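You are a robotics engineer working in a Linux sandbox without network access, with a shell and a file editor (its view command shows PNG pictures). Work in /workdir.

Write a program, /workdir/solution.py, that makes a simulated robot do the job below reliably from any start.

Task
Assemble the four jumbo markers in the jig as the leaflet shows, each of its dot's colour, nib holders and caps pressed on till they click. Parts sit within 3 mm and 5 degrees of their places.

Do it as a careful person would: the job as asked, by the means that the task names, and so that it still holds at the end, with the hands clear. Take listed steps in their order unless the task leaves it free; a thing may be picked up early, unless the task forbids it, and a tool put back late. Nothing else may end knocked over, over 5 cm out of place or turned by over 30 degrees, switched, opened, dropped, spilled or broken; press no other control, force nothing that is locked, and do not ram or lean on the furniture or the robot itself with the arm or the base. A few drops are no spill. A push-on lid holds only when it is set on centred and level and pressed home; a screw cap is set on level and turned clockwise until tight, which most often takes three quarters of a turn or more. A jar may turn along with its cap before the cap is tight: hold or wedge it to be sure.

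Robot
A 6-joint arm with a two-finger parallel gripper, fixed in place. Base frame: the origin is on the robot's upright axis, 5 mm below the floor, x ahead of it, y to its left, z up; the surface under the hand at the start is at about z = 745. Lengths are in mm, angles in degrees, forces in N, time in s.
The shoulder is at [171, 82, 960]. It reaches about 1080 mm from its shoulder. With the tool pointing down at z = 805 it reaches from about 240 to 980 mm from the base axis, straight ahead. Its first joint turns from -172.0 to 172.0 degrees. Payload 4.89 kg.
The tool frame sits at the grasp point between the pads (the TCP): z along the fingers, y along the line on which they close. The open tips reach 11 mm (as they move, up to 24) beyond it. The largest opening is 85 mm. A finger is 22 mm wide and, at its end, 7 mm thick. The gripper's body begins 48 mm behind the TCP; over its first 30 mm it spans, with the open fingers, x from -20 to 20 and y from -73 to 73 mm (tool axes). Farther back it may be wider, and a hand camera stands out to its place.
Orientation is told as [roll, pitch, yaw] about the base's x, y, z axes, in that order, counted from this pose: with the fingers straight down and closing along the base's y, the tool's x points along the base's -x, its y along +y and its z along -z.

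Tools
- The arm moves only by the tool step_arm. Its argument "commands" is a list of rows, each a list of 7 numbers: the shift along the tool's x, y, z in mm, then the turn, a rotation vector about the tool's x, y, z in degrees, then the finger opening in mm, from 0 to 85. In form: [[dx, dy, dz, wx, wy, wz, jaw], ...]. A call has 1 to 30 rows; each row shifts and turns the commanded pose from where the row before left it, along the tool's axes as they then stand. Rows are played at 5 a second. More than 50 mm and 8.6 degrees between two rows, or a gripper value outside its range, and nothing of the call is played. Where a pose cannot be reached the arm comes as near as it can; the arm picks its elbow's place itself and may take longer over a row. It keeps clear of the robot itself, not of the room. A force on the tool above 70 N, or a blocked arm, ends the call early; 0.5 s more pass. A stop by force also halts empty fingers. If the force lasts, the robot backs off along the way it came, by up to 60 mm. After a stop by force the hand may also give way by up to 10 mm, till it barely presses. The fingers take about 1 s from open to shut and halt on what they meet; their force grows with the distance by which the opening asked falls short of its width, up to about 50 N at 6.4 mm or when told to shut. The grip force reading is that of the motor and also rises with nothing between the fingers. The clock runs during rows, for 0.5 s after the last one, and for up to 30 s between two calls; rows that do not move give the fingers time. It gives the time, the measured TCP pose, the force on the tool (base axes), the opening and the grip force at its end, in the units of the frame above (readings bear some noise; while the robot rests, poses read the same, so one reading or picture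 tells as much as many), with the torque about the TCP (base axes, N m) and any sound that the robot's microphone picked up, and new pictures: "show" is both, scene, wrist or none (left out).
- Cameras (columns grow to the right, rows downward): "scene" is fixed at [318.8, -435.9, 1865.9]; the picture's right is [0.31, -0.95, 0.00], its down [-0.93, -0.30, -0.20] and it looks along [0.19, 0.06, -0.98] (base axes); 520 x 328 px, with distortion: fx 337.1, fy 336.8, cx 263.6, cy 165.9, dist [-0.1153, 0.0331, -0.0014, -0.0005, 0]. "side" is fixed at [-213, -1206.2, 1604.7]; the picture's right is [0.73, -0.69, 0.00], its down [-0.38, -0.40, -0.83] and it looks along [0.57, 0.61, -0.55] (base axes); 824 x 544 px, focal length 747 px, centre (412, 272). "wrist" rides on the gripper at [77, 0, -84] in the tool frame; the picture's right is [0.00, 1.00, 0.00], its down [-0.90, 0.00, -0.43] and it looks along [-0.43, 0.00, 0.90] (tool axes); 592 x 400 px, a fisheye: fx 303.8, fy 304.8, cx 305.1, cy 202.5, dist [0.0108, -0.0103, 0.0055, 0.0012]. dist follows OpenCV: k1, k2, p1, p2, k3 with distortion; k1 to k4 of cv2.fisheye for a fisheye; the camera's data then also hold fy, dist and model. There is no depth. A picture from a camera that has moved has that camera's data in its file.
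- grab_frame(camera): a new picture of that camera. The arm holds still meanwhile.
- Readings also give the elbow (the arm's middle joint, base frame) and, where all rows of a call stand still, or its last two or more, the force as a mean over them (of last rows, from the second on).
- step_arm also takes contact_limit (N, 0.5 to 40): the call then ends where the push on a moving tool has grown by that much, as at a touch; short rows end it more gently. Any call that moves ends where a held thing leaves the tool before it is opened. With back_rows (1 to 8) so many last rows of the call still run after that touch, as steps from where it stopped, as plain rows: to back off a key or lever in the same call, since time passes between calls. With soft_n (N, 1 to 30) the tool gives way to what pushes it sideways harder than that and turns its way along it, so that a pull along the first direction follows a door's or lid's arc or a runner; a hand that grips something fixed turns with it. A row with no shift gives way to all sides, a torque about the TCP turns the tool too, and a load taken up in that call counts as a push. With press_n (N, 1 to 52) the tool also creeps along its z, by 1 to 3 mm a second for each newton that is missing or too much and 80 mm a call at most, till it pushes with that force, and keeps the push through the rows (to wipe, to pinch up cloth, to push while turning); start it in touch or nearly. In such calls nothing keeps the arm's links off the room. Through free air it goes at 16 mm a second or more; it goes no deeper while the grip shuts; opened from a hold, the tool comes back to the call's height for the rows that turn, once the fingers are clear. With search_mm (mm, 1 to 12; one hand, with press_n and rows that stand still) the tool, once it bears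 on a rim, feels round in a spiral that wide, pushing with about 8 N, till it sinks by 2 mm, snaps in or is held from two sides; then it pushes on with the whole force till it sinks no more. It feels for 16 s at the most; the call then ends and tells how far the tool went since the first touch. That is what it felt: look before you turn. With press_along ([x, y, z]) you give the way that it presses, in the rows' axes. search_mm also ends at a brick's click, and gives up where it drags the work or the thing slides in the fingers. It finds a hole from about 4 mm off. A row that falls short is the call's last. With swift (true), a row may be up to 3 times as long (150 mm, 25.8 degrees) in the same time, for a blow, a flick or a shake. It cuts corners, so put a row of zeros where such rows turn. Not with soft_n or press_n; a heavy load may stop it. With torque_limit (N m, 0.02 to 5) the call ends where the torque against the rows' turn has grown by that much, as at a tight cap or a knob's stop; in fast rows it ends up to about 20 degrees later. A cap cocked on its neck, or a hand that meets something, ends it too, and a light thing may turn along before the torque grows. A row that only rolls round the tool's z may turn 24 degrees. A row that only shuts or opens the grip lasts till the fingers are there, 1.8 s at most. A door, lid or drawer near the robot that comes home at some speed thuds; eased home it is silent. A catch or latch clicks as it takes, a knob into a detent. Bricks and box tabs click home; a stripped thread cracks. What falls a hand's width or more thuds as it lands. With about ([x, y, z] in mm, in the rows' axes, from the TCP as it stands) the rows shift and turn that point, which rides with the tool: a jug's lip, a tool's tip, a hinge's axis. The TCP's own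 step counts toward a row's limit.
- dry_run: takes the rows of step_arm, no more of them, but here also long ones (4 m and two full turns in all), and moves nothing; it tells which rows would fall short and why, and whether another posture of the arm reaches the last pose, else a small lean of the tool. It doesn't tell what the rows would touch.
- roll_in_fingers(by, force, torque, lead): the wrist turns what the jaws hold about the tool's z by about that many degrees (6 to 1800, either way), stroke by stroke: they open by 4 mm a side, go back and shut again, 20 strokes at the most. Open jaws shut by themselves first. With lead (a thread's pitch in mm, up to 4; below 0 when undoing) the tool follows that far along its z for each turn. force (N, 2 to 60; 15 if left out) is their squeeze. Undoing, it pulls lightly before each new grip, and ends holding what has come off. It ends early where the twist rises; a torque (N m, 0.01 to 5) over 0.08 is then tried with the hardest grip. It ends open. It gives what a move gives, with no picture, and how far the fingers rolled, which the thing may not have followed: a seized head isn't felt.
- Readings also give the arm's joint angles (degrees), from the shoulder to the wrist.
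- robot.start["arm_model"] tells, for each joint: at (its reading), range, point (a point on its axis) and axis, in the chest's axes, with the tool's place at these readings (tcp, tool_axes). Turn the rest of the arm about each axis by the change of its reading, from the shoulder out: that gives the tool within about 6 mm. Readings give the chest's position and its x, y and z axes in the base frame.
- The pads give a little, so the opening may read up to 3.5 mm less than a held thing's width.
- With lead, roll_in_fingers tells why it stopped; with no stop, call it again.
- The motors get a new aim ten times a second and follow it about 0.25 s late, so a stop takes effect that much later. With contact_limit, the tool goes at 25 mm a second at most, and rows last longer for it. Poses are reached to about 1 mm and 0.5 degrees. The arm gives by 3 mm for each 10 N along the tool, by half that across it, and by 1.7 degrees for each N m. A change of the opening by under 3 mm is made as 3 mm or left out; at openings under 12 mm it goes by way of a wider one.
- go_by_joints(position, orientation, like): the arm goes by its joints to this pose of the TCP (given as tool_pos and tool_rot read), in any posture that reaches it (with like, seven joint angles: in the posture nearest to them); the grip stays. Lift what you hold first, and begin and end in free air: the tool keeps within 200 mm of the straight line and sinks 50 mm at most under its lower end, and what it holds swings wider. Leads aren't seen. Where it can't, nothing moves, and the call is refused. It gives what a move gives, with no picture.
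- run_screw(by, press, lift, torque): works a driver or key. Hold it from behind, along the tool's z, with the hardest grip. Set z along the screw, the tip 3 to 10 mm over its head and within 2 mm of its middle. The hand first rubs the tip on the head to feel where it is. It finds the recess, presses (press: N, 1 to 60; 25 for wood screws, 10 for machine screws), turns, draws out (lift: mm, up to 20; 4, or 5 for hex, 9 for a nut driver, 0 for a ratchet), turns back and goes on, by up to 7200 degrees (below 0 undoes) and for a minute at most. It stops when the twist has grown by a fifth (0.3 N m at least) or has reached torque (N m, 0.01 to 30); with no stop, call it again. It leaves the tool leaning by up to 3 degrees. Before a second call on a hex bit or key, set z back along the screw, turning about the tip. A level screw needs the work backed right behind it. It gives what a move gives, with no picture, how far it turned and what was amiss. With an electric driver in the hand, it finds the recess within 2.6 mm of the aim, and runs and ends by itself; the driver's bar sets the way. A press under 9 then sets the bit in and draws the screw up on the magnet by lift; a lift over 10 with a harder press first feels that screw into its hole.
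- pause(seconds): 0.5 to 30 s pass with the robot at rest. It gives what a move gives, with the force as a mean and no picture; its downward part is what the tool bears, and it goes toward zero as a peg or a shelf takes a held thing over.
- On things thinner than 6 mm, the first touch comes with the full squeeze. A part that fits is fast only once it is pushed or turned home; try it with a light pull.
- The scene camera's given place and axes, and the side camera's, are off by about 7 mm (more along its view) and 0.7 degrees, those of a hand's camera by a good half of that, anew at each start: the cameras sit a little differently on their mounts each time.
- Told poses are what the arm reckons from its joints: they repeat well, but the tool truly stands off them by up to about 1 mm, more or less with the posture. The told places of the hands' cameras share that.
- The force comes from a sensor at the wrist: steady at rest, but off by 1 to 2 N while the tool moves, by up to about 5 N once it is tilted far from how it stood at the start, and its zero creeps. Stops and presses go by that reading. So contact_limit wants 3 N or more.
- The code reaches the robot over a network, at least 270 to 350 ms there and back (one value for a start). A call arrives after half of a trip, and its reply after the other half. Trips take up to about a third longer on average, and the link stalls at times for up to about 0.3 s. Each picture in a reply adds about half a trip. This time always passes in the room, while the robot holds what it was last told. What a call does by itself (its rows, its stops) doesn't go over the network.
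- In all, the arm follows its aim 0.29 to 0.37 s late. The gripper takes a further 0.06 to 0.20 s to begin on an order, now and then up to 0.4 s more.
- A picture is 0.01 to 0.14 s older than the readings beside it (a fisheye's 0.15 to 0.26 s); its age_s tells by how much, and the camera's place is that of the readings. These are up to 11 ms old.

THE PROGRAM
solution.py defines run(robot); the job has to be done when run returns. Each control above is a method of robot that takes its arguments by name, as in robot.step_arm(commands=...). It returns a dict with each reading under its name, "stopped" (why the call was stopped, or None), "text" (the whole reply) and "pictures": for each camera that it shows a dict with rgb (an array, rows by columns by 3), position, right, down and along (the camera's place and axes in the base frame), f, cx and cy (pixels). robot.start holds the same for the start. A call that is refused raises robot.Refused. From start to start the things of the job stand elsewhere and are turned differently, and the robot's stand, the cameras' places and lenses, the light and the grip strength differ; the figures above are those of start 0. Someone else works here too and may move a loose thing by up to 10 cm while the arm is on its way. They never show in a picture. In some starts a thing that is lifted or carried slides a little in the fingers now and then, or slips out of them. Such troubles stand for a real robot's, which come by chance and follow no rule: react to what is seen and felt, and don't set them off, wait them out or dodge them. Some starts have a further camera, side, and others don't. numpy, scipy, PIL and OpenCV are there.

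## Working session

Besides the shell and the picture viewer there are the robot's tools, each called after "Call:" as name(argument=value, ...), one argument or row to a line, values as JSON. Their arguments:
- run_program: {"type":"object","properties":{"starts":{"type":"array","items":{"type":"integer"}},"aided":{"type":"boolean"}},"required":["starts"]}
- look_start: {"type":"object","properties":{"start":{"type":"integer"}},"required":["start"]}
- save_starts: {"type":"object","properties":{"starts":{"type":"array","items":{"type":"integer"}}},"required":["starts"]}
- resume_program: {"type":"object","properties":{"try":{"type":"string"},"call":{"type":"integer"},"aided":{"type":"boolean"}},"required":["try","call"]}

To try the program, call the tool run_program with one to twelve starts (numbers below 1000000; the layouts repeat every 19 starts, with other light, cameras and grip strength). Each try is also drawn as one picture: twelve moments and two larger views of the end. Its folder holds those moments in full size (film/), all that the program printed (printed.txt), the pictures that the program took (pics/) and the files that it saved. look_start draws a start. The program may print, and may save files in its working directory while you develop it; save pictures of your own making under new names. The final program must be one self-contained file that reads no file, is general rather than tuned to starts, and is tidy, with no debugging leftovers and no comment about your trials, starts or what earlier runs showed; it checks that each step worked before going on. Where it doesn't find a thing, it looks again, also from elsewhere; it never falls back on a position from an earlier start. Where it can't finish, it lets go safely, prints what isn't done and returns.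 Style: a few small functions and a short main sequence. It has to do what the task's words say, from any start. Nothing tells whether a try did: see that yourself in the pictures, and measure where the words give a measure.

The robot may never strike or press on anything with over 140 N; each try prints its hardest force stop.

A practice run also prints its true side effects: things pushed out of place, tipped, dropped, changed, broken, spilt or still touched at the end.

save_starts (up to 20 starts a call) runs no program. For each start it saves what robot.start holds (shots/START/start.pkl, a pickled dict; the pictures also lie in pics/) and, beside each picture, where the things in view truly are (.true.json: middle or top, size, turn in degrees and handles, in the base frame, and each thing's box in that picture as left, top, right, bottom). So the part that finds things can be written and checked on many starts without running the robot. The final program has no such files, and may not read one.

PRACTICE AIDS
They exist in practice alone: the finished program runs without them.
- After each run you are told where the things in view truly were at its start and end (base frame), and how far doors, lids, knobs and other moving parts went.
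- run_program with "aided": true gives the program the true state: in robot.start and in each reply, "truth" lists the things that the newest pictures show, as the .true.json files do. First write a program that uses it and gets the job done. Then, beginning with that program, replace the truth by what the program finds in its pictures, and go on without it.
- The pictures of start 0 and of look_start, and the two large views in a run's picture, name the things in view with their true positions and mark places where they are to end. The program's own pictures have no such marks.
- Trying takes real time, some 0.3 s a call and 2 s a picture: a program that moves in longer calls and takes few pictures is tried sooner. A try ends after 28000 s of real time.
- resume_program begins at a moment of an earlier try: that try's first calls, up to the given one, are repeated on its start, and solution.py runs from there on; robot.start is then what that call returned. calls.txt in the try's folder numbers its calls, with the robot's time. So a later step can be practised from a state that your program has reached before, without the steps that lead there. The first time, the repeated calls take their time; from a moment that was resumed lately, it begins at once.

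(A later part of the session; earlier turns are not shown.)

```bash
cd /workdir && cat src/40_jig.py src/50_parts.py
```

```text
# ---------------------------------------------------------------- the jig and the camera's true mount

@dataclass
class Jig:
    middle: np.ndarray      # of the row of dots
    yaw: float              # from the dots toward the holes
    scale: float
    order: tuple            # the dots' colours from right to left

    @property
    def axes(self):
        return turn(self.yaw * UP)

    @property
    def table(self):
        return self.middle[2] - JIG_HEIGHT * self.scale

    def dot(self, colour):
        return self.middle + heading(self.yaw + 90) * (self.order.index(colour) - 1.5) * PITCH * self.scale

    def hole(self, colour):
        return self.dot(colour) + heading(self.yaw) * DOT_TO_HOLE * self.scale


def round_spots(view, colour, z):
    """Pixel and place of each patch that could be a dot of that colour lying at height z."""
    spots = []
    for pixels in view.blobs(colour, least=6):
        points = view.on_level(pixels, z)
        small, large = 2 * np.sqrt(np.linalg.eigvalsh(np.cov(points[:, :2].T)).clip(0))
        inside = pixels.min() > 0 and np.all(pixels.max(0) < np.array(view.light.shape[::-1]) - 1)
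        if inside and 0.45 * DOT_RADIUS < small and large < min(1.4 * DOT_RADIUS, 1.25 * small + 0.5):
            spots.append((pixels.mean(0), points.mean(0)))
    return spots


def spot_jig(view):
    """The jig, if the picture shows four dots of the four colours evenly spaced in a row."""
    spots = [[place for _, place in round_spots(view, colour, ROUGH_TABLE_Z + JIG_HEIGHT)] for colour in COLOURS]
    best, least = None, 2.5
    for places in map(np.array, itertools.product(*spots)):
        middle = places.mean(0)
        if np.abs(places - middle).max() > 2 * PITCH:
            continue
        along = np.linalg.svd(places - middle)[2][0]
        along *= np.sign(np.cross(middle, along)[2])
        ranks = np.argsort((places - middle) @ along)
        steps = np.arange(4) - 1.5
        pitch = steps @ (places[ranks] @ along) / (steps @ steps)
        error = np.abs(places[ranks] - middle - pitch * steps[:, None] * along).max()
        if error < least and 0.85 < pitch / PITCH < 1.2:
            best, least = Jig(middle, yaw_of(along) - 90, pitch / PITCH, tuple(COLOURS[k] for k in ranks)), error
    return best


def fit_mount(views, jig):
    """The camera's mount and the jig that explain the dots in all pictures best."""
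    def jig_of(x):
        return replace(jig, middle=x[6:9], yaw=x[9], scale=x[10] / PITCH)

    def misfit(x):
        for view in views:
            view.remount(x[:6])
        guess = jig_of(x)
        return np.concatenate([view.pixels(guess.dot(colour)) - pixel for view, colour, pixel in seen]
                              + [x[:3] / 20, x[3:6] / 2])

    x = np.r_[np.zeros(6), jig.middle, jig.yaw, jig.scale * PITCH]
    for reach in (20.0, 6.0, 3.0):
        guess = jig_of(x)
        seen = [(view, colour, pixel) for view in views for colour in COLOURS
                for pixel, place in round_spots(view, colour, guess.middle[2])
                if np.linalg.norm(place - guess.dot(colour)) < reach]
        if len(seen) < 2 * len(views):
            raise Trouble("the jig's dots were seen too seldom")
        x = least_squares(misfit, x, loss="soft_l1" if reach > 10 else "cauchy", f_scale=0.4).x
    if np.median(np.abs(misfit(x))) > 0.6:
        raise Trouble("the pictures of the jig disagree")
    return x[:6], jig_of(x)



# ---------------------------------------------------------------- the parts and how they look

@dataclass(frozen=True, eq=False)
class Kind:
    """A kind of part. Places along it count from its foot, the end that is down in the finished marker."""
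    name: str
    length: float
    radius: float
    seat: float             # height of its foot over the table in the finished marker
    body: tuple             # from where to where it is coloured
    hold: tuple             # from where to where it may be gripped
    white: tuple = ()       # white stretches: from, to, radius
    trim: tuple = ()        # further coloured stretches

    def scaled(self, scale):
        return Kind(self.name, *(scale * np.array(v, float) for v in astuple(self)[1:]))

    @property
    def heart(self):
        return np.mean(self.body)

    def sag(self, rise):
        """How far the part hangs under its heart when its axis rises by that sine."""
        rims = [(0, self.radius), (self.body[1], self.radius)] + [(end, radius) for _, end, radius in (*self.white, *self.trim)]
        return np.max([(self.heart - along) * rise + radius * np.sqrt(1 - rise ** 2) for along, radius in rims], 0)


KINDS = (Kind("barrel", 84, 12.0, 5.9, (4, 69), (36, 74), white=((69, 74, 12), (74, 84, 10))),
         Kind("ink core", 90, 7.0, 9.4, (0, 90), (74, 90)),
         Kind("nib holder", 50, 11.6, 79.8, (0, 23.4), (1, 23.4), white=((24, 33, 8.6),), trim=((42, 50, 3),)),
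         Kind("cap", 37, 11.0, 102.7, (0, 37), (4, 36)))

# How each kind may rest: how likely that is, the tilt of its axis over the table, and whether it leans on something.
RESTS = {"barrel": ((1.0, 90, False), (0.9, 0, False), (0.7, -90, False), (0.8, 20, True)),
         "ink core": ((1.1, 90, False), (0.8, 0, False), (0.7, 20, True)),
         "nib holder": ((1.0, 0, False), (1.0, -19, False), (0.7, 90, False)),
         "cap": ((1.0, 0, False), (0.7, 90, False))}


@dataclass(eq=False)
class Part:
    kind: Kind
    colour: str
    foot: np.ndarray
    axis: np.ndarray
    sunk: float = 0.0       # how much of it is hidden in a hole
    leaning: bool = False
    match: float = 0.0      # how well it fitted the pictures, about 1 at best

    def at(self, along):
        return self.foot + np.multiply.outer(along, self.axis)

    @property
    def heart(self):
        return self.at(self.kind.heart)

    @property
    def upright(self):
        return abs(self.axis[2]) > 0.95

    @property
    def name(self):
        return f"{self.colour} {self.kind.name}"

    def resting(self, floor, tilt):
        """The part with its heart over the same spot, but tilted so and resting on `floor`."""
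        axis = heading(yaw_of(self.axis)) * np.cos(np.radians(tilt)) + UP * np.sin(np.radians(tilt))
        heart = np.r_[self.heart[:2], floor + self.kind.sag(axis[2])]
        return replace(self, foot=heart - self.kind.heart * axis, axis=axis)

    def reversed(self):
        return replace(self, foot=self.at(self.kind.length), axis=-self.axis)


def edge_contrast(view, paint, stretch, feet, axes, blur, count, sleeve=False, footless=False):
    """For each pose of a cylinder: how much more of the paint lies just inside its outline than just outside.

    Of a sleeve the ends are hidden, so that only the near halves of its rims show.
    """
    start, end, radius = stretch
    sight = feet + (start + end) / 2 * axes - view.eye
    margin = (1.6 * np.linalg.norm(sight[0]) / view.focal[0]) + blur
    side = unit(np.cross(axes, sight) + 1e-6)[:, None]
    near = np.cross(axes, side[:, 0])[:, None]
    along = np.linspace(start, end, 2 * count + 1)[1::2, None]
    line = feet[:, None] + along * axes[:, None]
    points, normals = [line + radius * side, line - radius * side], [side + 0 * line, 0 * line - side]
    angles = np.linspace(0, np.pi, count + 2)[1:-1, None]
    for place, way in ((start, -1), (end, 1))[footless:]:
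        rim = (feet + place * axes)[:, None]
        sight = unit(rim - view.eye)
        slant = (sight * axes[:, None]).sum(-1, keepdims=True)
        half = 1 if sleeve else np.sign(way * slant)
        points.append(rim + radius * (np.cos(angles) * side + half * np.sin(angles) * near))
        normals.append(unit(np.cos(angles) * half * way * slant * side
                            + way * np.sin(angles) * unit(axes[:, None] - slant * sight + 1e-6)))
    points, normals = np.concatenate(points, 1), np.concatenate(normals, 1)
    inside = view.sample(paint, points - min(margin, 0.7 * radius) * normals)
    return (inside - view.sample(paint, points + margin * normals)).clip(-0.5, 1).mean(1)


def likeness(part, views, feet, axes, blur):
    """For each pose: how well the part would explain the pictures, about 1 at best."""
    kind, total = part.kind, 0
    labelled, stretch = kind.name == "barrel", (max(kind.body[0], part.sunk), kind.body[1], kind.radius)
    for view in views:
        body = edge_contrast(view, part.colour, stretch, feet, axes, blur, 6, sleeve=labelled)
        rest = [edge_contrast(view, paint, other, feet, axes, blur / 2, 3, footless=True)
                for paint, others in (("white", kind.white), (part.colour, kind.trim)) for other in others]
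        total += 0.7 * body + 0.45 * np.mean(rest, 0) if rest else body
    return total / len(views) * (1.4 if labelled else 1.0)


def climb(score, start, spread, rounds):
    """A random search for the highest score, with a spread that narrows from round to round."""
    random, best = np.random.default_rng(0), np.array([start], float)
    for k in range(rounds):
        tries = best[random.integers(len(best), size=100)] + random.normal(size=(100, len(start))) * spread * 0.62 ** k
        tries[:len(best)] = best
        scores = score(tries, 0.4 * spread[0] * 0.62 ** k if k < rounds - 1 else 0)
        best = tries[np.argsort(-scores)[:8]]
    return best[0], scores.max()


def fit_part(guess, views, floor, spread, rounds=9):
    """The best pose near `guess`; `spread` is that of the place, the height over `floor`, the yaw and the tilt."""
    kind = guess.kind

    def poses(x):
        yaw, tilt = np.radians(x[:, 3:].T)
        axes = np.stack([np.cos(yaw) * np.cos(tilt), np.sin(yaw) * np.cos(tilt), np.sin(tilt)], -1)
        return np.c_[x[:, :2], floor + np.abs(x[:, 2]) + kind.sag(axes[:, 2])] - kind.heart * axes, axes

    rise = np.clip(guess.axis[2], -1, 1)
    start = [*guess.heart[:2], max(guess.heart[2] - kind.sag(rise) - floor, 0), yaw_of(guess.axis), np.degrees(np.arcsin(rise))]
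    x, match = climb(lambda x, blur: likeness(guess, views, *poses(x), blur),
                     start, np.array([spread[0], *spread], float), rounds)
    feet, axes = poses(x[None])
    return replace(guess, foot=feet[0], axis=axes[0], match=match)


def hollowness(cap, views):
    """How much darker the cap's foot is than its wall, from 0 to 1; None if no picture looks at the foot."""
    views = [view for view in views if unit(cap.foot - view.eye) @ cap.axis > 0.4]
    if not views:
        return None
    view = max(views, key=lambda view: unit(cap.foot - view.eye) @ cap.axis)
    side = unit(np.cross(cap.axis, view.eye - cap.foot))
    near, steps = np.cross(side, cap.axis), np.linspace(-1, 1, 5)[:, None]
    face = cap.foot + 0.35 * cap.kind.radius * (steps * side + steps[:, None] * near)
    wall = cap.heart + cap.kind.radius * (np.cos(steps) * near + np.sin(steps) * side + steps[:, None] * cap.axis)
    return 1 - np.median(view.sample("light", face)) / max(np.median(view.sample("light", wall)), 0.01)


def right_way_round(cap, views):
    """The cap with its foot at the end that looks open."""
    ways = cap, cap.reversed()
    darks = [hollowness(way, views) for way in ways]
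    if darks == [None, None]:
        raise Trouble(f"neither end of the {cap.name} could be seen")
    return ways[np.argmax([0.48 if dark is None else dark for dark in darks])]
```

```bash
cd /workdir && cat src/60_scene.py src/70_plan.py
```

```text
# ---------------------------------------------------------------- what stands on the table

@dataclass
class Block:
    """An obstacle that is solid down to the table: a rectangle with rounded corners, and a top."""
    middle: np.ndarray
    yaw: float
    half: tuple
    top: float
    rounding: float = 0.0
    slope: float = 0.0      # of the top along the yaw

    def distance(self, points):
        (cos, sin, _), x, y = heading(self.yaw), points[..., 0] - self.middle[0], points[..., 1] - self.middle[1]
        x, y = cos * x + sin * y, cos * y - sin * x
        beside = corner_distance(np.abs(x) - self.half[0] + self.rounding, np.abs(y) - self.half[1] + self.rounding)
        above = (points[..., 2] - self.top - self.slope * x) / np.hypot(1, self.slope)
        return corner_distance(beside - self.rounding, above)


def corner_distance(a, b):
    return np.hypot(np.maximum(a, 0), np.maximum(b, 0)) + np.minimum(np.maximum(a, b), 0)


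def distance_to(blocks, points):
    """From each point to the nearest block, up to 100 mm."""
    low, high = points.reshape(-1, 3).min(0), points.reshape(-1, 3).max(0)
    nearest = np.full(points.shape[:-1], 100.0)
    for block in blocks:
        if np.linalg.norm((block.middle - block.middle.clip(low, high))[:2]) < np.hypot(*block.half) + 100:
            nearest = np.minimum(nearest, block.distance(points))
    return nearest


def block_of(part):
    kind, rise = part.kind, part.axis[2]
    level = np.sqrt(max(1 - rise ** 2, 0))
    middle, yaw = part.at(kind.length / 2), yaw_of(part.axis)
    half = (kind.length / 2 * level + kind.radius * abs(rise), kind.radius)
    if abs(rise) > 0.7:
        return Block(middle, yaw, half, middle[2] + kind.length / 2 * abs(rise) + kind.radius * level, kind.radius)
    return Block(middle, yaw, half, middle[2] + kind.radius / level, 3.0, rise / level)


def leaflet_blocks(jig, edge, yaw, half_width):
    """The leaning face of the leaflet, by the middle of its lower edge, and the room behind it."""
    slope = 1 / np.tan(np.radians(LEAFLET_LEAN))
    depth = LEAFLET_HEIGHT / slope
    return [Block(edge + heading(yaw) * (depth / 2 - 3), yaw, (depth / 2, half_width), jig.table + LEAFLET_HEIGHT / 2, slope=slope),
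            Block(edge + heading(yaw) * (depth + 77), yaw, (80, half_width), jig.table + LEAFLET_HEIGHT)]


def find_leaflet(views, jig):
    """The leaflet as an obstacle. Its lower edge is the strongest long step from dark to bright behind the jig."""
    def step_map(yaw):
        grid = np.stack(np.meshgrid(np.arange(110, 400, 3.0), np.arange(-600, 600, 3.0), jig.table - jig.middle[2]), -1)
        points = jig.middle + grid[:, :, 0] @ turn(yaw * UP).T
        layers = np.ma.array([view.sample("light", points) for view in views],
                             mask=[~view.shows(points) for view in views])
        light = np.log(np.ma.median(layers, 0) + 0.05)
        step = (light[:, 3:] - light[:, :-3]).filled(0).clip(-0.1, 0.5)
        step = cv2.blur(step, (1, int(LEAFLET_WIDTH / 3)), borderType=cv2.BORDER_CONSTANT)
        row, column = np.unravel_index(step.argmax(), step.shape)
        return step.max(), yaw, points[row, column + 1]

    yaw = max(step_map(jig.yaw + d) for d in np.arange(-18, 19, 3.0))[1]
    _, yaw, edge = max(step_map(yaw + d) for d in np.arange(-2, 2.1, 1.0))
    return leaflet_blocks(jig, edge, yaw, LEAFLET_WIDTH / 2 + 30)


def overlap(a, b):
    ends = [part.at(np.linspace(0.15, 0.85, 6) * part.kind.length) for part in (a, b)]
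    return np.linalg.norm(ends[0][:, None] - ends[1], axis=-1).min() < 0.75 * (a.kind.radius + b.kind.radius)


class Scene:
    """What is known of the table: the fixed things, the loose parts and the parts in the jig, by name."""

    def __init__(self, jig):
        self.jig, self.table, self.loose, self.built, self.last_seen = jig, jig.table, {}, {}, {}
        self.kinds = [kind.scaled(jig.scale) for kind in KINDS]
        self.plates = self.plate(jig.middle, JIG_EDGES, JIG_HEIGHT)
        self.tall = [Block(jig.middle + heading(jig.yaw) * (WALL_DISTANCE + 500), jig.yaw, (500, 3000), 3000)]

    def plate(self, middle, edges, height, spare=0.0):
        """A holder for four parts with a lug at each end; `edges` count from `middle`."""
        scale, yaw = self.jig.scale, self.jig.yaw
        middle = middle + heading(yaw) * scale * np.mean(edges)
        half_length = scale * PLATE_LENGTH / 2 + spare
        return [Block(middle, yaw, (scale * np.ptp(edges) / 2, half_length), self.table + scale * height),
                Block(middle, yaw, (11.0, half_length + 22), self.table + 7)]

    def add_rack(self):
        """Places the rack by the ink cores that stand in it."""
        places = [part.foot @ self.jig.axes for part in self.loose.values() if part.sunk]
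        if len(places) < 2:
            raise Trouble("the rack of ink cores wasn't found")
        ahead, left, _ = np.transpose(places)
        middle = self.jig.axes @ [np.median(ahead), (left.min() + left.max()) / 2, 0]
        self.plates += self.plate(middle, RACK_EDGES, RACK_HEIGHT, max(3 * PITCH * self.jig.scale - np.ptp(left), 0) / 2)

    def seated(self, kind, colour):
        """The part as it is to stand in the jig."""
        foot = np.r_[self.jig.hole(colour)[:2], self.table + kind.seat]
        hidden = {"barrel": self.jig.middle[2], "ink core": self.table + self.kinds[0].seat + self.kinds[0].length}
        return Part(kind, colour, foot, UP, sunk=hidden.get(kind.name, foot[2]) - foot[2])

    def foreseen(self, kind):
        """The scene as it will be when all the other parts of that kind are in place."""
        later, done = copy.copy(self), self.kinds[:self.kinds.index(kind) + 1]
        later.loose = {name: part for name, part in self.loose.items() if part.kind not in done[:-1]}
        later.built = {part.name: part for part in itertools.starmap(self.seated, itertools.product(done, COLOURS))}
        return later

    def missing(self):
        return [(kind, colour) for kind in self.kinds for colour in COLOURS
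                if not {f"{colour} {kind.name}"} & {*self.loose, *self.built}]

    def forget(self, part):
        self.last_seen[part.name] = part.heart
        self.loose.pop(part.name, None)

    def blocks(self, without=None):
        """All obstacles but the parts that overlap `without`."""
        return self.plates + self.tall + [block_of(part) for part in (*self.loose.values(), *self.built.values())
                                          if not (without and overlap(part, without))]

    def in_sight(self, eyes, part):
        """From which places nothing hides the part."""
        side = across(part.axis)[0] * 0.8 * part.kind.radius
        along = np.interp([0.35, 0.9], [0, 1], [part.sunk, part.kind.body[1]])
        spots = np.concatenate([part.at(along) + side, part.at(along) - side])
        sights = spots + unit(eyes[:, None] - spots) * np.arange(8, 100, 8.0)[:, None, None, None]
        apart = [block for block in self.blocks(part) if block.distance(spots).max() > 0]
        return distance_to(apart, sights).min((0, 2)) > 0

    def views_of(self, part, views, most=5):
        """The pictures that show the part best."""
        ends = part.at(np.array([part.sunk, part.kind.length]))
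        clear = self.in_sight(np.array([view.eye for view in views]), part)
        views = [view for view, free in zip(views, clear) if free and view.shows(ends).all()]
        return sorted(views, key=lambda view: -np.linalg.norm(np.cross(view.eye - part.heart, part.axis))
                      / np.sum((view.eye - part.heart) ** 2))[:most]

    def floor_under(self, part):
        under = [plate.top for plate in self.plates[::2] if plate.distance(np.r_[part.heart[:2], self.table]) < -3]
        return self.table + RACK_FLOOR if part.sunk else max(under, default=self.table)

    def refit(self, part, views):
        """The part's pose by these pictures, if it has hardly moved; None if they don't show its place."""
        views, floor = self.views_of(part, views), self.floor_under(part)
        guesses = [part]
        if part.kind.name == "nib holder" and not part.upright and len(views) > 1:
            guesses = [part.resting(floor, tilt) for _, tilt, _ in RESTS["nib holder"][:2]]
        spread = (3, 2, 8, 6) if part.leaning else (3, 0, 10, 0)
        return max((fit_part(guess, views, floor, spread) for guess in guesses if views), key=lambda fit: fit.match, default=None)

    def refresh(self, views, keep_poses=False):
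        """Fits the loose parts that the pictures show anew, and forgets those that are gone."""
        for part in list(self.loose.values()):
            near = [view for view in views if keep_poses or np.linalg.norm(view.eye - part.heart) < 340]
            now = near and self.refit(part, near)
            if now and now.match < 0.4 * part.match:
                self.forget(part)
            elif now and not keep_poses and len(self.views_of(part, near)) == len(views):
                self.loose[part.name] = now

    def spots(self, views, middle, reach):
        """For each colour, the places round `middle` where most pictures agree on that colour."""
        grid = np.stack(np.meshgrid(*(np.arange(-r, r, 4.0) for r in reach), 0), -1)[:, :, 0] @ self.jig.axes.T
        votes = dict.fromkeys(COLOURS, 0)
        for height in (13, 45):
            points = grid + [*middle[:2], self.table + height]
            shown = np.array([view.shows(points) / np.linalg.norm(points - view.eye, axis=-1) for view in views])
            shown *= (distance_to(self.blocks(), points) > 3) & ((points - self.jig.middle) @ self.jig.axes[:, 0] > -TABLE_FRONT)
            for colour in COLOURS:
                vote = (shown * [view.sample(colour, points).clip(0, 1) for view in views]).sum(0) / (shown.sum(0) + 1e-3)
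                votes[colour] = np.maximum(votes[colour], cv2.GaussianBlur(vote, (0, 0), 1.2))
        peaks = {colour: (vote == cv2.dilate(vote, np.ones((9, 9)))) & (vote > 0.25) for colour, vote in votes.items()}
        return {colour: points[peak][np.argsort(-votes[colour][peak])[:10]] for colour, peak in peaks.items()}

    def candidates(self, kind, colour, spot, views):
        """For each way in which such a part may rest: how likely it is to rest so at the spot, and the best fit."""
        for odds, tilt, leaning in RESTS[kind.name]:
            guess = Part(kind, colour, spot - kind.heart * UP, UP, leaning=leaning)
            if kind.name == "ink core" and tilt == 90 and (len(self.plates) == 2 or self.floor_under(guess) > self.table):
                guess.sunk = RACK_HEIGHT - RACK_FLOOR
            floor, spread = self.floor_under(guess), (10, 4, 180, 25) if leaning else (6, 0, 180, 0)
            guess = guess.resting(floor, tilt)
            shown = self.views_of(guess, views)
            if shown and (part := fit_part(guess, shown, floor, spread, rounds=4)).match > 0.2:
                part = fit_part(part, shown, floor, np.minimum(spread, [2, 2, 8, 8]), rounds=6)
                yield odds * part.match, part

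    def detect(self, views, middle, reach):
        """Looks for the missing parts round `middle`. A patch of colour goes to the part that explains it best."""
        spots, missing = self.spots(views, middle, reach), self.missing()
        for colour in {colour for _, colour in missing}:
            found = [candidate for spot in spots[colour] for kind in self.kinds
                     if f"{colour} {kind.name}" not in self.built for candidate in self.candidates(kind, colour, spot, views)]
            taken = [*self.loose.values(), *self.built.values()]
            for odds, part in sorted(found, key=lambda candidate: -candidate[0]):
                if odds > LEAST_MATCH and not any(overlap(part, other) for other in taken):
                    taken.append(part)
                    self.loose.setdefault(part.name, part)


# ---------------------------------------------------------------- grasps and ways

def hand_spheres(opening):
    """Spheres (x, y, z, radius; tool frame) that cover the hand, with a little to spare."""
    y, z = opening / 2, tip_at(opening)
    outline = ((0, 0), (7, 0), (7, 5), (13.5, 7), (13.5, 15), (13.5, 25), (13.5, 37), (0, 12), (0, 25))
    finger = [(x, y + out, z - back, 1.0) for x in np.linspace(-1, 1, 4) * PAD_HALF_WIDTH for out, back in outline]
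    finger += [(x, y + 17 + t * (38 - y), z - 47 - t * (z + 25), 15) for x in (-7, 7) for t in (0, 0.5, 1)]
    finger += [(0, 22, -68, 24), (-42, 14, -102, 27)]
    middle = [(0, 0, -68, 24), (0, 0, -112, 47), (0, 0, -155, 48), (0, 0, -200, 55), (83, 0, -100, 29), (55, 0, -118, 25)]
    return np.concatenate([finger, np.multiply(finger, [1, -1, 1, 1]), middle])


def clearance(scene, p, R, spheres, without=None):
    """For tool poses: the room between the spheres and all things; far below 0 where the pose can't be taken."""
    easy, joints = posture(p, R)
    points = np.concatenate([p[:, None] + spheres[:, :3] @ R.transpose(0, 2, 1), joints], 1)
    radii = np.r_[spheres[:, 3], np.full(joints.shape[1], 62.0)]
    easy &= (points[..., 2] - radii).min(1) > scene.table
    room = np.full(len(p), -100.0)
    if easy.any():
        room[easy] = (distance_to(scene.blocks(without), points[easy]) - radii).min(1)
    return room


@dataclass(eq=False)
class Grasp:
    """How a part sits in the tool frame: its foot, and three axes of which the last is its own."""
    foot: np.ndarray
    axes: np.ndarray
    width: float
    cost: float

    def poses(self, part, spins):
        """The tool poses that hold the part where it is, by the spin about its axis."""
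        first, second = across(part.axis)
        sides = np.outer(np.cos(np.radians(spins)), first) + np.outer(np.sin(np.radians(spins)), second)
        R = np.stack([sides, np.cross(part.axis, sides), part.axis + 0 * sides], -1) @ self.axes.T
        return part.foot - R @ self.foot, R

    def spheres(self, kind):
        along = np.linspace(kind.radius, kind.length - kind.radius, 5)[:, None]
        return np.c_[self.foot + along * self.axes[:, 2], np.full(5, kind.radius + 3)]


def side_grasps(kind, slants):
    """Grasps across the part, by the angle between the tool and the part's axis."""
    tip, side = tip_at(2 * kind.radius), np.array([0.0, 1.0, 0.0])
    for slant, bite in itertools.product(slants, (PAD_HALF_WIDTH, kind.radius - 2.2, kind.radius - 4.5)):
        sin, cos = np.sin(np.radians(slant)), np.cos(np.radians(slant))
        axis, inward = np.array([-sin, 0, -cos]), np.array([-cos, 0, sin])
        corner = np.array([-np.copysign(PAD_HALF_WIDTH, cos), 0, tip])
        for along in np.linspace(kind.hold[0] + 2, kind.hold[1] - 4, 4):
            foot = corner - bite * inward - along * axis
            x, _, z = (foot + np.arange(*kind.hold)[:, None] * axis).T
            contact = np.sum((np.abs(x) < PAD_HALF_WIDTH) & (z < tip) & (z > tip - PAD_LENGTH))
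            if contact >= 9:
                cost = 0.4 * max(0, min(20, np.ptp(kind.hold) - 3) - contact) + min(PAD_HALF_WIDTH - bite, 5)
                yield Grasp(foot, np.c_[side, np.cross(axis, side), axis], 2 * kind.radius, cost)


def end_grasps(kind):
    """Grasps from end to end, for a short part that lies along a wall."""
    for way, bite in itertools.product((-1, 1), (kind.radius - 2.5, kind.radius - 6)):
        if kind.length < 70:
            axis, ahead = np.array([0.0, way, 0.0]), np.array([1.0, 0.0, 0.0])
            foot = np.array([0, 0, tip_at(kind.length) - bite]) - kind.length / 2 * axis
            yield Grasp(foot, np.c_[ahead, np.cross(axis, ahead), axis], kind.length, 25 + kind.radius - bite)


@dataclass
class Stance:
    """A tool pose at a part, and how far the fingers are open there when they don't grip."""
    grasp: Grasp
    spin: float
    opening: float
    cost: float

    def pose(self, part):
        p, R = self.grasp.poses(part, [self.spin])
        return p[0], R[0]


def best_stance(scene, grasp, part):
    """The best free pose for taking or leaving the part with that grasp, or None."""
    spins = np.arange(0.0, 360.0, 10.0)
    p, R = grasp.poses(part, spins)
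    roll, lean = np.abs(R[:, 2, 1]), 1 + R[:, 2, 2]
    usable = (roll < 0.4) & posture(p + 110 * UP, R)[0]
    if not usable.any():
        return None
    spins, p, R, roll, lean = (values[usable] for values in (spins, p, R, roll, lean))
    turning = np.abs(wrap(np.degrees(np.arctan2(-R[:, 0, 1], R[:, 1, 1])) - yaw_of(part.foot)))
    costs, best = grasp.cost + 40 * roll + 10 * lean + turning * (1 / 90 + lean / 10), None
    for gap, cost in ((7.0, 0), (3.0, 6)):
        opening = grasp.width + 2 * gap
        spheres = np.r_[hand_spheres(opening), hand_spheres(grasp.width)[:36:9]]
        room = clearance(scene, p, R, spheres, without=part)
        total = np.where(room > 0, costs + cost + 2 * np.maximum(5 - room, 0), np.inf)
        if total.min() < (best.cost if best else np.inf):
            best = Stance(grasp, spins[total.argmin()], opening, total.min())
    return best


def cheapest(plans):
    return min(filter(all, plans), key=lambda plan: sum(stance.cost for stance in plan), default=None)


def direct_plan(scene, part):
    """Stances for taking the part and for seating it with one and the same grasp, or None."""
    seated = scene.seated(part.kind, part.colour)
    picks = (best_stance(scene, grasp, part) for grasp in side_grasps(part.kind, (0, 15, 30, 37, 45, 52, 60, 66)))
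    return cheapest((pick, best_stance(scene, pick.grasp, seated)) for pick in picks if pick)


def resting_places(scene, part):
    """The part as it would lie at the free place that is nearest to it, in several directions."""
    grid = np.stack(np.meshgrid(np.arange(-220, -60, 20), np.arange(-400, 401, 20), 0), -1).reshape(-1, 3)
    places = (scene.jig.middle + grid @ scene.jig.axes.T) * [1, 1, 0] + UP * (scene.table + part.kind.radius)
    room, reach = distance_to(scene.blocks(part), places), np.hypot(places[:, 0], places[:, 1])
    place = places[np.argmax(room - 0.05 * np.linalg.norm(places - part.heart, axis=1) - np.maximum(np.abs(reach - 560) - 90, 0))]
    for yaw in yaw_of(place) + np.array([0, 45, -45, 90, -90, 135, -135, 180]):
        yield replace(part, foot=place - part.kind.heart * heading(yaw), axis=heading(yaw), sunk=0.0, leaning=False)


def staging_plan(scene, part):
    """A way to lay the part where a direct plan can take it: (stance to take, stance to leave, part as laid)."""
    grasps = [*side_grasps(part.kind, (45, 60, 71, 80, 90, 105, 120, 135)), *end_grasps(part.kind)]
    picks = sorted(filter(None, (best_stance(scene, grasp, part) for grasp in grasps)), key=lambda pick: pick.cost)
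    for pick, laid in itertools.product(picks[:12], list(resting_places(scene, part))):
        leave = best_stance(scene, pick.grasp, laid)
        if leave and direct_plan(scene, laid):
            return pick, leave, laid
    return None


def rolling_plan(scene, part):
    """A way to roll a lying part into the open under the fingertips: (tool pose on top of it, stroke), or None."""
    if part.upright or part.leaning:
        return None
    side, blocks, spheres = across(part.axis)[0], scene.blocks(part), hand_spheres(0)
    line, top = part.at(np.linspace(0, part.kind.length, 5)), part.heart + UP * (part.kind.radius - 8 * part.axis[2])
    way = max((side, -side), key=lambda way: distance_to(blocks, line + 25 * way).min())
    for behind, facing in itertools.product((19, 16, 13, 10), (-way, way)):
        p, R = top + (PAD_HALF_WIDTH - behind) * way + tip_at(0) * UP, pointing(yaw_of(facing))
        stroke = 2 * (behind - 2) * way
        if clearance(scene, p + np.outer([0, 0.5, 1], stroke), np.array([R] * 3), spheres, part).min() > 0.8:
            return (p, R), stroke
    return None


def find_way(scene, start, goal, spheres, without=None):
    """Waypoints to the goal: straight up, across and straight down, as low as is free."""
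    def room(*waypoints):
        p, R = map(np.concatenate, zip(*(poses_between(a, b, 25.0) for a, b in zip(waypoints, waypoints[1:]))))
        return clearance(scene, p, R, spheres, without).min()

    def exits(p, R):
        ways, lift = [], max(p[2] - scene.table, 0)
        for height in (lift, *(h for h in (90, 140, 190, 250, 320) if h > lift + 10)):
            top = (np.r_[p[:2], scene.table + height], R)
            back = (top[0] + 50 * UP - 140 * unit(p * [1, 1, 0]), R)
            if room((p, R), top) > -100:
                ways += [(height, way) for way in ([top], [top, back]) if room(top, *way) > 8]
        return ways

    home = (520 * heading((yaw_of(start[0]) + yaw_of(goal[0])) / 2) + UP * (scene.table + 300))
    tries = [(h0 + h1 + 100 * len(up + via + down), up + via + down[::-1])
             for h0, up in exits(*start) for h1, down in exits(*goal) for via in ([], [(home, pointing(yaw_of(home)))])]
    for _, way in sorted(tries, key=lambda entry: entry[0]):
        if room(*way) > 12:
            return [pose for pose in way if min(np.linalg.norm(pose[0] - end[0]) for end in (start, goal)) > 1] + [goal]
    raise Trouble("there is no free way")


SIGHT = unit(np.array([-0.27, 0.0, 0.96]))      # tool frame; the middle of what the fingers leave in view


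def viewpoint(scene, target, toward, distance, part=None):
    """The free tool pose whose camera sees the target most nearly from the direction `toward`, or None."""
    angles = np.array(list(itertools.product((0, -45, 45), range(-45, 46, 10), range(-40, 41, 10))), float)
    R = np.array([pointing(yaw_of(target) + yaw, pitch, roll) for yaw, pitch, roll in angles])
    eyes = target - distance * R @ SIGHT
    p = eyes - R @ CAMERA
    free = clearance(scene, p, R, hand_spheres(85)) > 15
    if part:
        free &= scene.in_sight(eyes, part)
    merit = np.where(free, -(R @ SIGHT) @ unit(toward) - np.abs(angles[:, 0]) / 1500, -np.inf)
    return (p[merit.argmax()], R[merit.argmax()]) if free.any() else None
```

```bash
cd /workdir && cat src/80_work.py dev.py
```

```text
# ---------------------------------------------------------------- looking

class Eyes:
    """Takes the wrist camera round and keeps the scene up to date."""

    def __init__(self, arm):
        self.arm, self.mount, self.scene = arm, np.zeros(6), None

    def picture(self):
        self.arm.settle(show="wrist")
        return View(self.arm.pictures["wrist"], self.arm.pose, self.arm.opening, self.mount)

    def look(self, target, toward, distance, part=None):
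        """A list with the picture of the target, or an empty one if the camera can't get there."""
        pose = viewpoint(self.scene, target, toward, distance, part)
        if pose is None:
            return []
        travel(self.arm, self.scene, pose, 85)
        return [self.picture()]

    def find_jig(self):
        for reach, bearing in itertools.product((560, 680), (-20, 20, -60, 60)):
            self.arm.move((reach * heading(bearing) + UP * (ROUGH_TABLE_Z + 300), pointing(bearing, 15)))
            if jig := spot_jig(self.picture()):
                return jig
        raise Trouble("the jig wasn't found")

    def calibrate(self, jig):
        """Looks at the jig's dots from all sides to learn the camera's mount; gives the pictures."""
        views = []
        for yaw, pitch, roll, distance in ((0, 0, 0, 300), (90, 0, 0, 260), (0, 0, 25, 270), (0, 25, 0, 300),
                                           (0, 0, -25, 270), (-90, 0, 0, 260), (0, -20, 0, 260), (0, 0, 0, 230)):
            R = pointing(jig.yaw + yaw, pitch, roll)
            p = jig.middle - R @ (CAMERA + distance * SIGHT)
            if posture(p[None], R[None])[0][0] and self.arm.move((p, R)):
                views.append(self.picture())
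        self.mount, jig = fit_mount(views, jig)
        self.scene = Scene(jig)
        return views

    def survey(self, aside=0.0):
        """Pictures of the whole table, from high up."""
        jig, views = self.scene.jig, []
        for ahead, left in [(-80, u) for u in (0, 260, 520)] + [(200, u) for u in (480, 240, 0, -240, -480)] + [(-80, -520), (-80, -260)]:
            target = jig.middle + jig.axes @ [ahead, left + aside, -JIG_HEIGHT]
            views += self.look(target, UP - unit(target * [1, 1, 0]) * (0.6 if ahead > 0 else 0.15), 420)
        return views

    def explore(self):
        """Finds the jig, the leaflet, the parts and the rack."""
        views = self.calibrate(self.find_jig())
        scene, jig = self.scene, self.scene.jig
        wall = scene.tall[:]
        scene.tall += [Block(jig.middle, 0, (2000, 2000), scene.table + 100),
                       *leaflet_blocks(jig, jig.middle + 200 * heading(jig.yaw), jig.yaw, 500)]
        self.arm.shift(120 * UP)
        views += self.survey()
        scene.tall = wall + find_leaflet(views, jig)
        scene.detect(views, jig.middle, WHOLE_TABLE)
        scene.add_rack()

    def search(self, name):
        """Looks for a part that isn't where it was: first round its last place, then everywhere."""
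        scene = self.scene
        if name in scene.last_seen:
            middle = np.r_[scene.last_seen.pop(name)[:2], scene.table]
            views = [view for turned in (0, 100, -100)
                     for view in self.look(middle, UP - 0.55 * heading(yaw_of(middle) + turned), 360)]
            if views:
                scene.refresh(views, keep_poses=True)
                scene.detect(views, middle, (200, 200))
        for aside in (0, 90):
            if name not in scene.loose:
                views = self.survey(aside)
                scene.refresh(views, keep_poses=True)
                scene.detect(views, scene.jig.middle, WHOLE_TABLE)
        if name not in scene.loose:
            raise Trouble(f"the {name} can't be found")

    def inspect(self, name):
        """The loose part as two close pictures show it, and those pictures."""
        scene = self.scene
        for _ in range(3):
            for lost in {name, *scene.last_seen} - {*scene.loose, *scene.built}:
                self.search(lost)
            part = scene.loose[name]
            ways = [-heading(yaw_of(part.foot) + turned) for turned in (50, -50)] if part.upright else [part.axis, -part.axis]
            views = [view for way in ways for view in self.look(part.heart, UP + 0.75 * way, 235, part)]
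            scene.refresh(views)
            if name in scene.loose and views:
                part = scene.loose[name]
                if part.kind.name == "cap":
                    part = scene.loose[name] = right_way_round(part, scene.views_of(part, views))
                return part, views
        raise Trouble(f"the {name} can't be seen from near")


# ---------------------------------------------------------------- handling

def travel(arm, scene, goal, opening=None, load=np.zeros((0, 4)), without=None):
    """Goes to the goal by a free way, and sets the fingers to `opening` once they are in the open."""
    spheres = np.r_[hand_spheres(arm.opening), hand_spheres(arm.opening if opening is None else opening), load]
    way = find_way(scene, arm.aim, goal, spheres, without)
    if opening not in (None, arm.jaw) and arm.move(way[0]):
        arm.jaw, way = opening, way[1:] or way
    if not arm.move(*way):
        raise Trouble(f"a move was cut short ({arm.stopped})")


def lowest_tip(pose, opening):
    return (pose[0] + hand_spheres(opening)[:, :3] @ pose[1].T)[:, 2].min()


class Hand:
    """Takes, lays down and fits the parts."""

    def __init__(self, arm, eyes):
        self.arm, self.eyes, self.scene, self.held = arm, eyes, eyes.scene, None

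    def carry(self, goal):
        part, grasp = self.held
        travel(self.arm, self.scene, goal, load=grasp.spheres(part.kind))
        if abs(self.arm.opening - grasp.width) > 4:
            raise Trouble(f"the {part.name} slipped out")

    def take(self, part, stance, views):
        arm, scene = self.arm, self.scene
        p, R = stance.pose(part)
        travel(arm, scene, (p + UP * (block_of(part).top + 14 - lowest_tip((p, R), stance.opening)), R), stance.opening)
        view = self.eyes.picture()
        now = scene.refit(part, [view])
        if now and (now.match < 0.45 * part.match or np.linalg.norm(now.heart - part.heart) > 4):
            raise Trouble(f"the {part.name} isn't where it was")
        part = scene.refit(part, views + [view])
        p, R = stance.pose(part)
        arm.move((np.r_[p[:2], arm.aim[0][2]], R))
        if not arm.move((p, R), contact_limit=8) and arm.pose[0][2] > p[2] + 2:
            raise Trouble(f"the fingers met something on their way to the {part.name}")
        arm.grip(0)
        if abs(arm.opening - stance.grasp.width) > 3.5:
            arm.grip(stance.opening)
            raise Trouble(f"the fingers didn't close on the {part.name}")
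        self.held = part, stance.grasp
        scene.forget(part)
        arm.shift(UP * (part.sunk + 15), step=10)

    def release(self, opening, top):
        """Opens the fingers and draws them up over `top`."""
        self.arm.grip(opening)
        self.held = None
        self.arm.shift(UP * max(top + 15 - lowest_tip(self.arm.aim, opening), 10), step=20)

    def lay(self, laid, stance):
        p, R = stance.pose(laid)
        self.carry((p + 12 * UP, R))
        self.arm.move((p - UP, R), contact_limit=4)
        self.release(stance.opening, block_of(laid).top)
        self.scene.loose[laid.name] = laid

    def roll(self, part, pose, stroke):
        """Rolls the part a little way under the closed fingertips."""
        arm = self.arm
        travel(arm, self.scene, (pose[0] + 20 * UP, pose[1]), 0)
        arm.settle()
        arm.move((pose[0] - 4 * UP, pose[1]), contact_limit=4)
        if abs(arm.pose[0][2] - pose[0][2]) < 3.5:
            arm.press(5, 4)
            arm.shift(stroke, step=3, press_n=5)
            self.scene.loose[part.name] = replace(part, foot=part.foot + stroke / 2)
        arm.settle()
        arm.shift(30 * UP, step=10)

    def bring_within_reach(self, name, foresee=False):
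        """Moves the part into the open until one grasp can take and seat it; gives part, plan and pictures."""
        for _ in range(6):
            part, views = self.eyes.inspect(name)
            if plan := direct_plan(self.scene.foreseen(part.kind) if foresee else self.scene, part):
                return part, plan, views
            if staging := staging_plan(self.scene, part):
                self.take(part, staging[0], views)
                self.lay(staging[2], staging[1])
            elif rolling := rolling_plan(self.scene, part):
                self.roll(part, *rolling)
            else:
                break
        raise Trouble(f"the {name} lies where it can't be gripped")

    def insert(self, seated, pose):
        """Lowers the held part onto its marker, feeling for the way in if it bears on a rim."""
        arm, kind = self.arm, seated.kind
        top = max([self.scene.jig.middle[2]] + [block_of(part).top for part in self.scene.built.values() if part.colour == seated.colour])
        p, R = pose
        self.carry((p + UP * (top - seated.foot[2] + 12), R))
        self.eyes.picture()
        arm.move((p + UP * (top - seated.foot[2] + 5), R))
        depth = p[2] + (max(0, top + 2 - lowest_tip(pose, arm.opening)) if kind.name == "ink core" else -0.5)
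        slack = {"nib holder": 11.5}.get(kind.name, 3)
        for feel in (False, False, True, False, True):
            if feel:
                arm.press(10, 5, search_mm=5)
            else:
                arm.shift(UP * (depth - arm.aim[0][2]), contact_limit=7)
            if arm.pose[0][2] < depth + slack:
                return top
        raise Trouble(f"the {seated.name} doesn't go in")

    def click(self):
        """Presses the held part down until it clicks."""
        for force in (20, 36, 52):
            if "snap" not in self.arm.sounds:
                self.arm.press(force, 8)
        self.arm.press(2, 5)
        return "snap" in self.arm.sounds

    def fit(self, kind, colour):
        """Takes the part from the table and puts it in its place."""
        seated = self.scene.seated(kind, colour)
        part, (pick, place), views = self.bring_within_reach(seated.name)
        self.take(part, pick, views)
        self.arm.sounds = ""
        self.insert(seated, place.pose(seated))
        clicked = kind.name in ("barrel", "ink core") or self.click()
        self.release(place.opening, block_of(seated).top)
        self.scene.built[seated.name] = seated
        self.eyes.picture()
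        if not clicked:
            raise Trouble(f"the {seated.name} didn't click")

    def recover(self):
        """After trouble: makes sure that the hand is empty and in the open."""
        arm = self.arm
        if self.held and arm.opening < 5:
            self.scene.last_seen[self.held[0].name], self.held = arm.pose[0], None
        arm.settle()
        if self.held:
            part, grasp = self.held
            arm.shift(UP * 100)
            for laid in resting_places(self.scene, part):
                if stance := best_stance(self.scene, grasp, laid):
                    return self.lay(laid, stance)


# ---------------------------------------------------------------- the job

def attempt(hand, action, *arguments):
    """Tells whether the action worked; if not, says why and leaves the hand ready."""
    try:
        action(*arguments)
        return True
    except Trouble as trouble:
        print(trouble)
        hand.recover()
        return False


def clear_awkward_parts(hand):
    """Moves nib holders and caps into the open that couldn't be taken once the markers stand in the jig."""
    scene = hand.scene
    for part in list(scene.loose.values()):
        if part.kind in scene.kinds[2:]:
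            ways = [part, part.reversed()] if part.kind.name == "cap" else [part]
            if not all(direct_plan(scene.foreseen(part.kind), way) for way in ways):
                attempt(hand, hand.bring_within_reach, part.name, True)


def do_step(hand, kind):
    """Fits the four parts of one kind, the easiest first."""
    scene, failures = hand.scene, dict.fromkeys(COLOURS, 0)

    def difficulty(colour):
        part = scene.loose.get(f"{colour} {kind.name}")
        plan = part and direct_plan(scene, part)
        return failures[colour], plan[0].cost if plan else 100

    while todo := [colour for colour in COLOURS if f"{colour} {kind.name}" not in scene.built and failures[colour] < 2]:
        colour = min(todo, key=difficulty)
        failures[colour] += not attempt(hand, hand.fit, kind, colour)


def run(robot):
    arm = Arm(robot)
    eyes = Eyes(arm)
    eyes.explore()
    hand = Hand(arm, eyes)
    for kind in eyes.scene.kinds:
        if kind in eyes.scene.kinds[:2]:
            clear_awkward_parts(hand)
        do_step(hand, kind)
    travel(arm, eyes.scene, (480 * heading(yaw_of(arm.aim[0])) + UP * (eyes.scene.table + 300), pointing(yaw_of(arm.aim[0]))), 85)


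# ======== dev hooks
import sys, pickle, time, traceback, functools
_run = run
class Spy:
    def __init__(s, robot): s.r=robot; s.start=robot.start; s.n=0; s.truth=robot.start.get('truth',[]); s.Refused=robot.Refused; s.npic=0; s.clock=0
    def __getattr__(s, name):
        def call(**k):
            rep=getattr(s.r,name)(**k); s.n+=1; s.clock=rep['clock']; s.last=rep
            if rep['pictures']: s.truth=rep.get('truth',[]); s.npic+=1
            o={a:b for a,b in k.items() if a not in('commands','press_along')}
            if (o and 'show' not in o) or rep['stopped'] or rep.get('heard') or VERBOSE:
                print('    #%d t%.0f'%(s.n,rep['clock']),len(k.get('commands',[])),o,'pos',rep['tool_pos'],'F',rep['wrist_force'],'op',rep['opening'],rep['stopped'] or '',rep.get('heard',''),rep.get('the tool went since the first touch',''))
            return rep
        return call
VERBOSE=False; SPY=None; KEEP=[]
def near_truth(part):
    L=[t for t in SPY.truth if t['name'].split()[-1]==part.kind.name.split()[-1]]
    m=part.at(part.kind.length/2)
    if not L: return None
    t=min(L,key=lambda t:np.linalg.norm(t['centre']-m)); return 'err %s tilt %s yaw %s'%((t['centre']-m).round(1),t['tilt'],t['yaw'])
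def desc(p): return '%s m%.2f at %s ax %s %s'%(p.name,p.match,p.at(p.kind.length/2).round(1),p.axis.round(2),near_truth(p))
def hook(cls,name,before=None,after=None):
    f=getattr(cls,name)
    def g(*a,**k):
        if before: before(*a,**k)
        r=f(*a,**k)
        if after: after(r,*a,**k)
        return r
    setattr(cls,name,g)
def held_now(h):
    part,g=h.held; p,R=h.arm.pose; return replace(part,foot=p+R@g.foot,axis=R@g.axes[:,2])
def after_pic(v,e):
    st=traceback.extract_stack()[-3].name
    tag=st if st!='look' else traceback.extract_stack()[-4].name
    h=HAND[0] if HAND else None
    KEEP.append(dict(tag=tag,n=SPY.n,pic=v.picture,pose=v.tool,op=v.opening,truth=SPY.truth,held=h and h.held and (h.held[0].name,h.held[1].foot,h.held[1].axes),cur=CUR[0]))
    if h and h.held: print('   #%d in hand:'%SPY.n,desc(held_now(h)),'op',h.arm.opening)
HAND=[]; CUR=[None]
hook(Eyes,'picture',after=after_pic)
hook(Hand,'__init__',after=lambda r,h,*a:HAND.append(h))
hook(Eyes,'explore',after=lambda r,e:print('#%d t%.0f'%(SPY.n,SPY.clock),e.scene.jig,e.scene.table,'mount',e.mount.round(1),'missing',[(k.name,c) for k,c in e.scene.missing()],'\n matches',{n:round(float(p.match),2) for n,p in e.scene.loose.items()}))
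hook(Eyes,'inspect',before=lambda e,n:CUR.__setitem__(0,n),after=lambda r,e,n:print('  #%d inspect'%SPY.n,desc(r[0]),len(r[1]),[None if d is None else round(float(d),2) for d in (hollowness(w,e.scene.views_of(w,r[1])) for w in (r[0],r[0].reversed()))] if r[0].kind.name=='cap' else ''))
hook(Eyes,'search',before=lambda e,n:print('  #%d SEARCH'%SPY.n,n))
hook(Scene,'forget',before=lambda s,p:print('   FORGET',p.name) if traceback.extract_stack()[-3].name=='refresh' else 0)
hook(Scene,'refit',after=lambda r,s,p,v:print('   hover',len(v),r and desc(r)) if traceback.extract_stack()[-3].name=='take' else 0)
hook(Hand,'take',before=lambda h,p,st,v:print('  #%d take'%SPY.n,p.name,'slant',round(angle_between(st.grasp.axes[:,2],-UP)),'w %.1f open %.1f cost %.0f'%(st.grasp.width,st.opening,st.cost)),after=lambda r,h,*a:print('   held',h.arm.opening))
hook(Hand,'lay',before=lambda h,p,st:print('  #%d lay'%SPY.n,p.name,p.heart.round()))
hook(Hand,'roll',before=lambda h,p,po,st:print('  #%d roll'%SPY.n,p.name,st.round()))
hook(Hand,'insert',before=lambda h,s,po:print('  #%d insert'%SPY.n,s.name,po[0].round(1)))
hook(Hand,'fit',before=lambda h,k,c:print('#%d t%.0f FIT'%(SPY.n,SPY.clock),c,k.name),after=lambda r,h,k,c:print('  done',desc(h.scene.built[f'{c} {k.name}'])))
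_attempt=attempt
def run(robot):
    global SPY
    sys.stdout=open('log.txt','w',buffering=1); SPY=Spy(robot); t0=time.time()
    try: _run(SPY)
    except Exception: traceback.print_exc(file=sys.stdout); traceback.print_exc(limit=-2,file=sys.__stdout__)
    print('END calls',SPY.n,'pics',SPY.npic,'clock',SPY.clock,'real %.0f cpu %.0f'%(time.time()-t0,time.process_time()))
    for d in KEEP: d['pic']=dict(d['pic'],rgb=cv2.imencode('.png',d['pic']['rgb'])[1])
    if HAND: j=HAND[0].scene.jig; pickle.dump((KEEP,HAND[0].eyes.mount,(j.middle,j.yaw,j.scale,j.order)),open('data.pkl','wb'))
```

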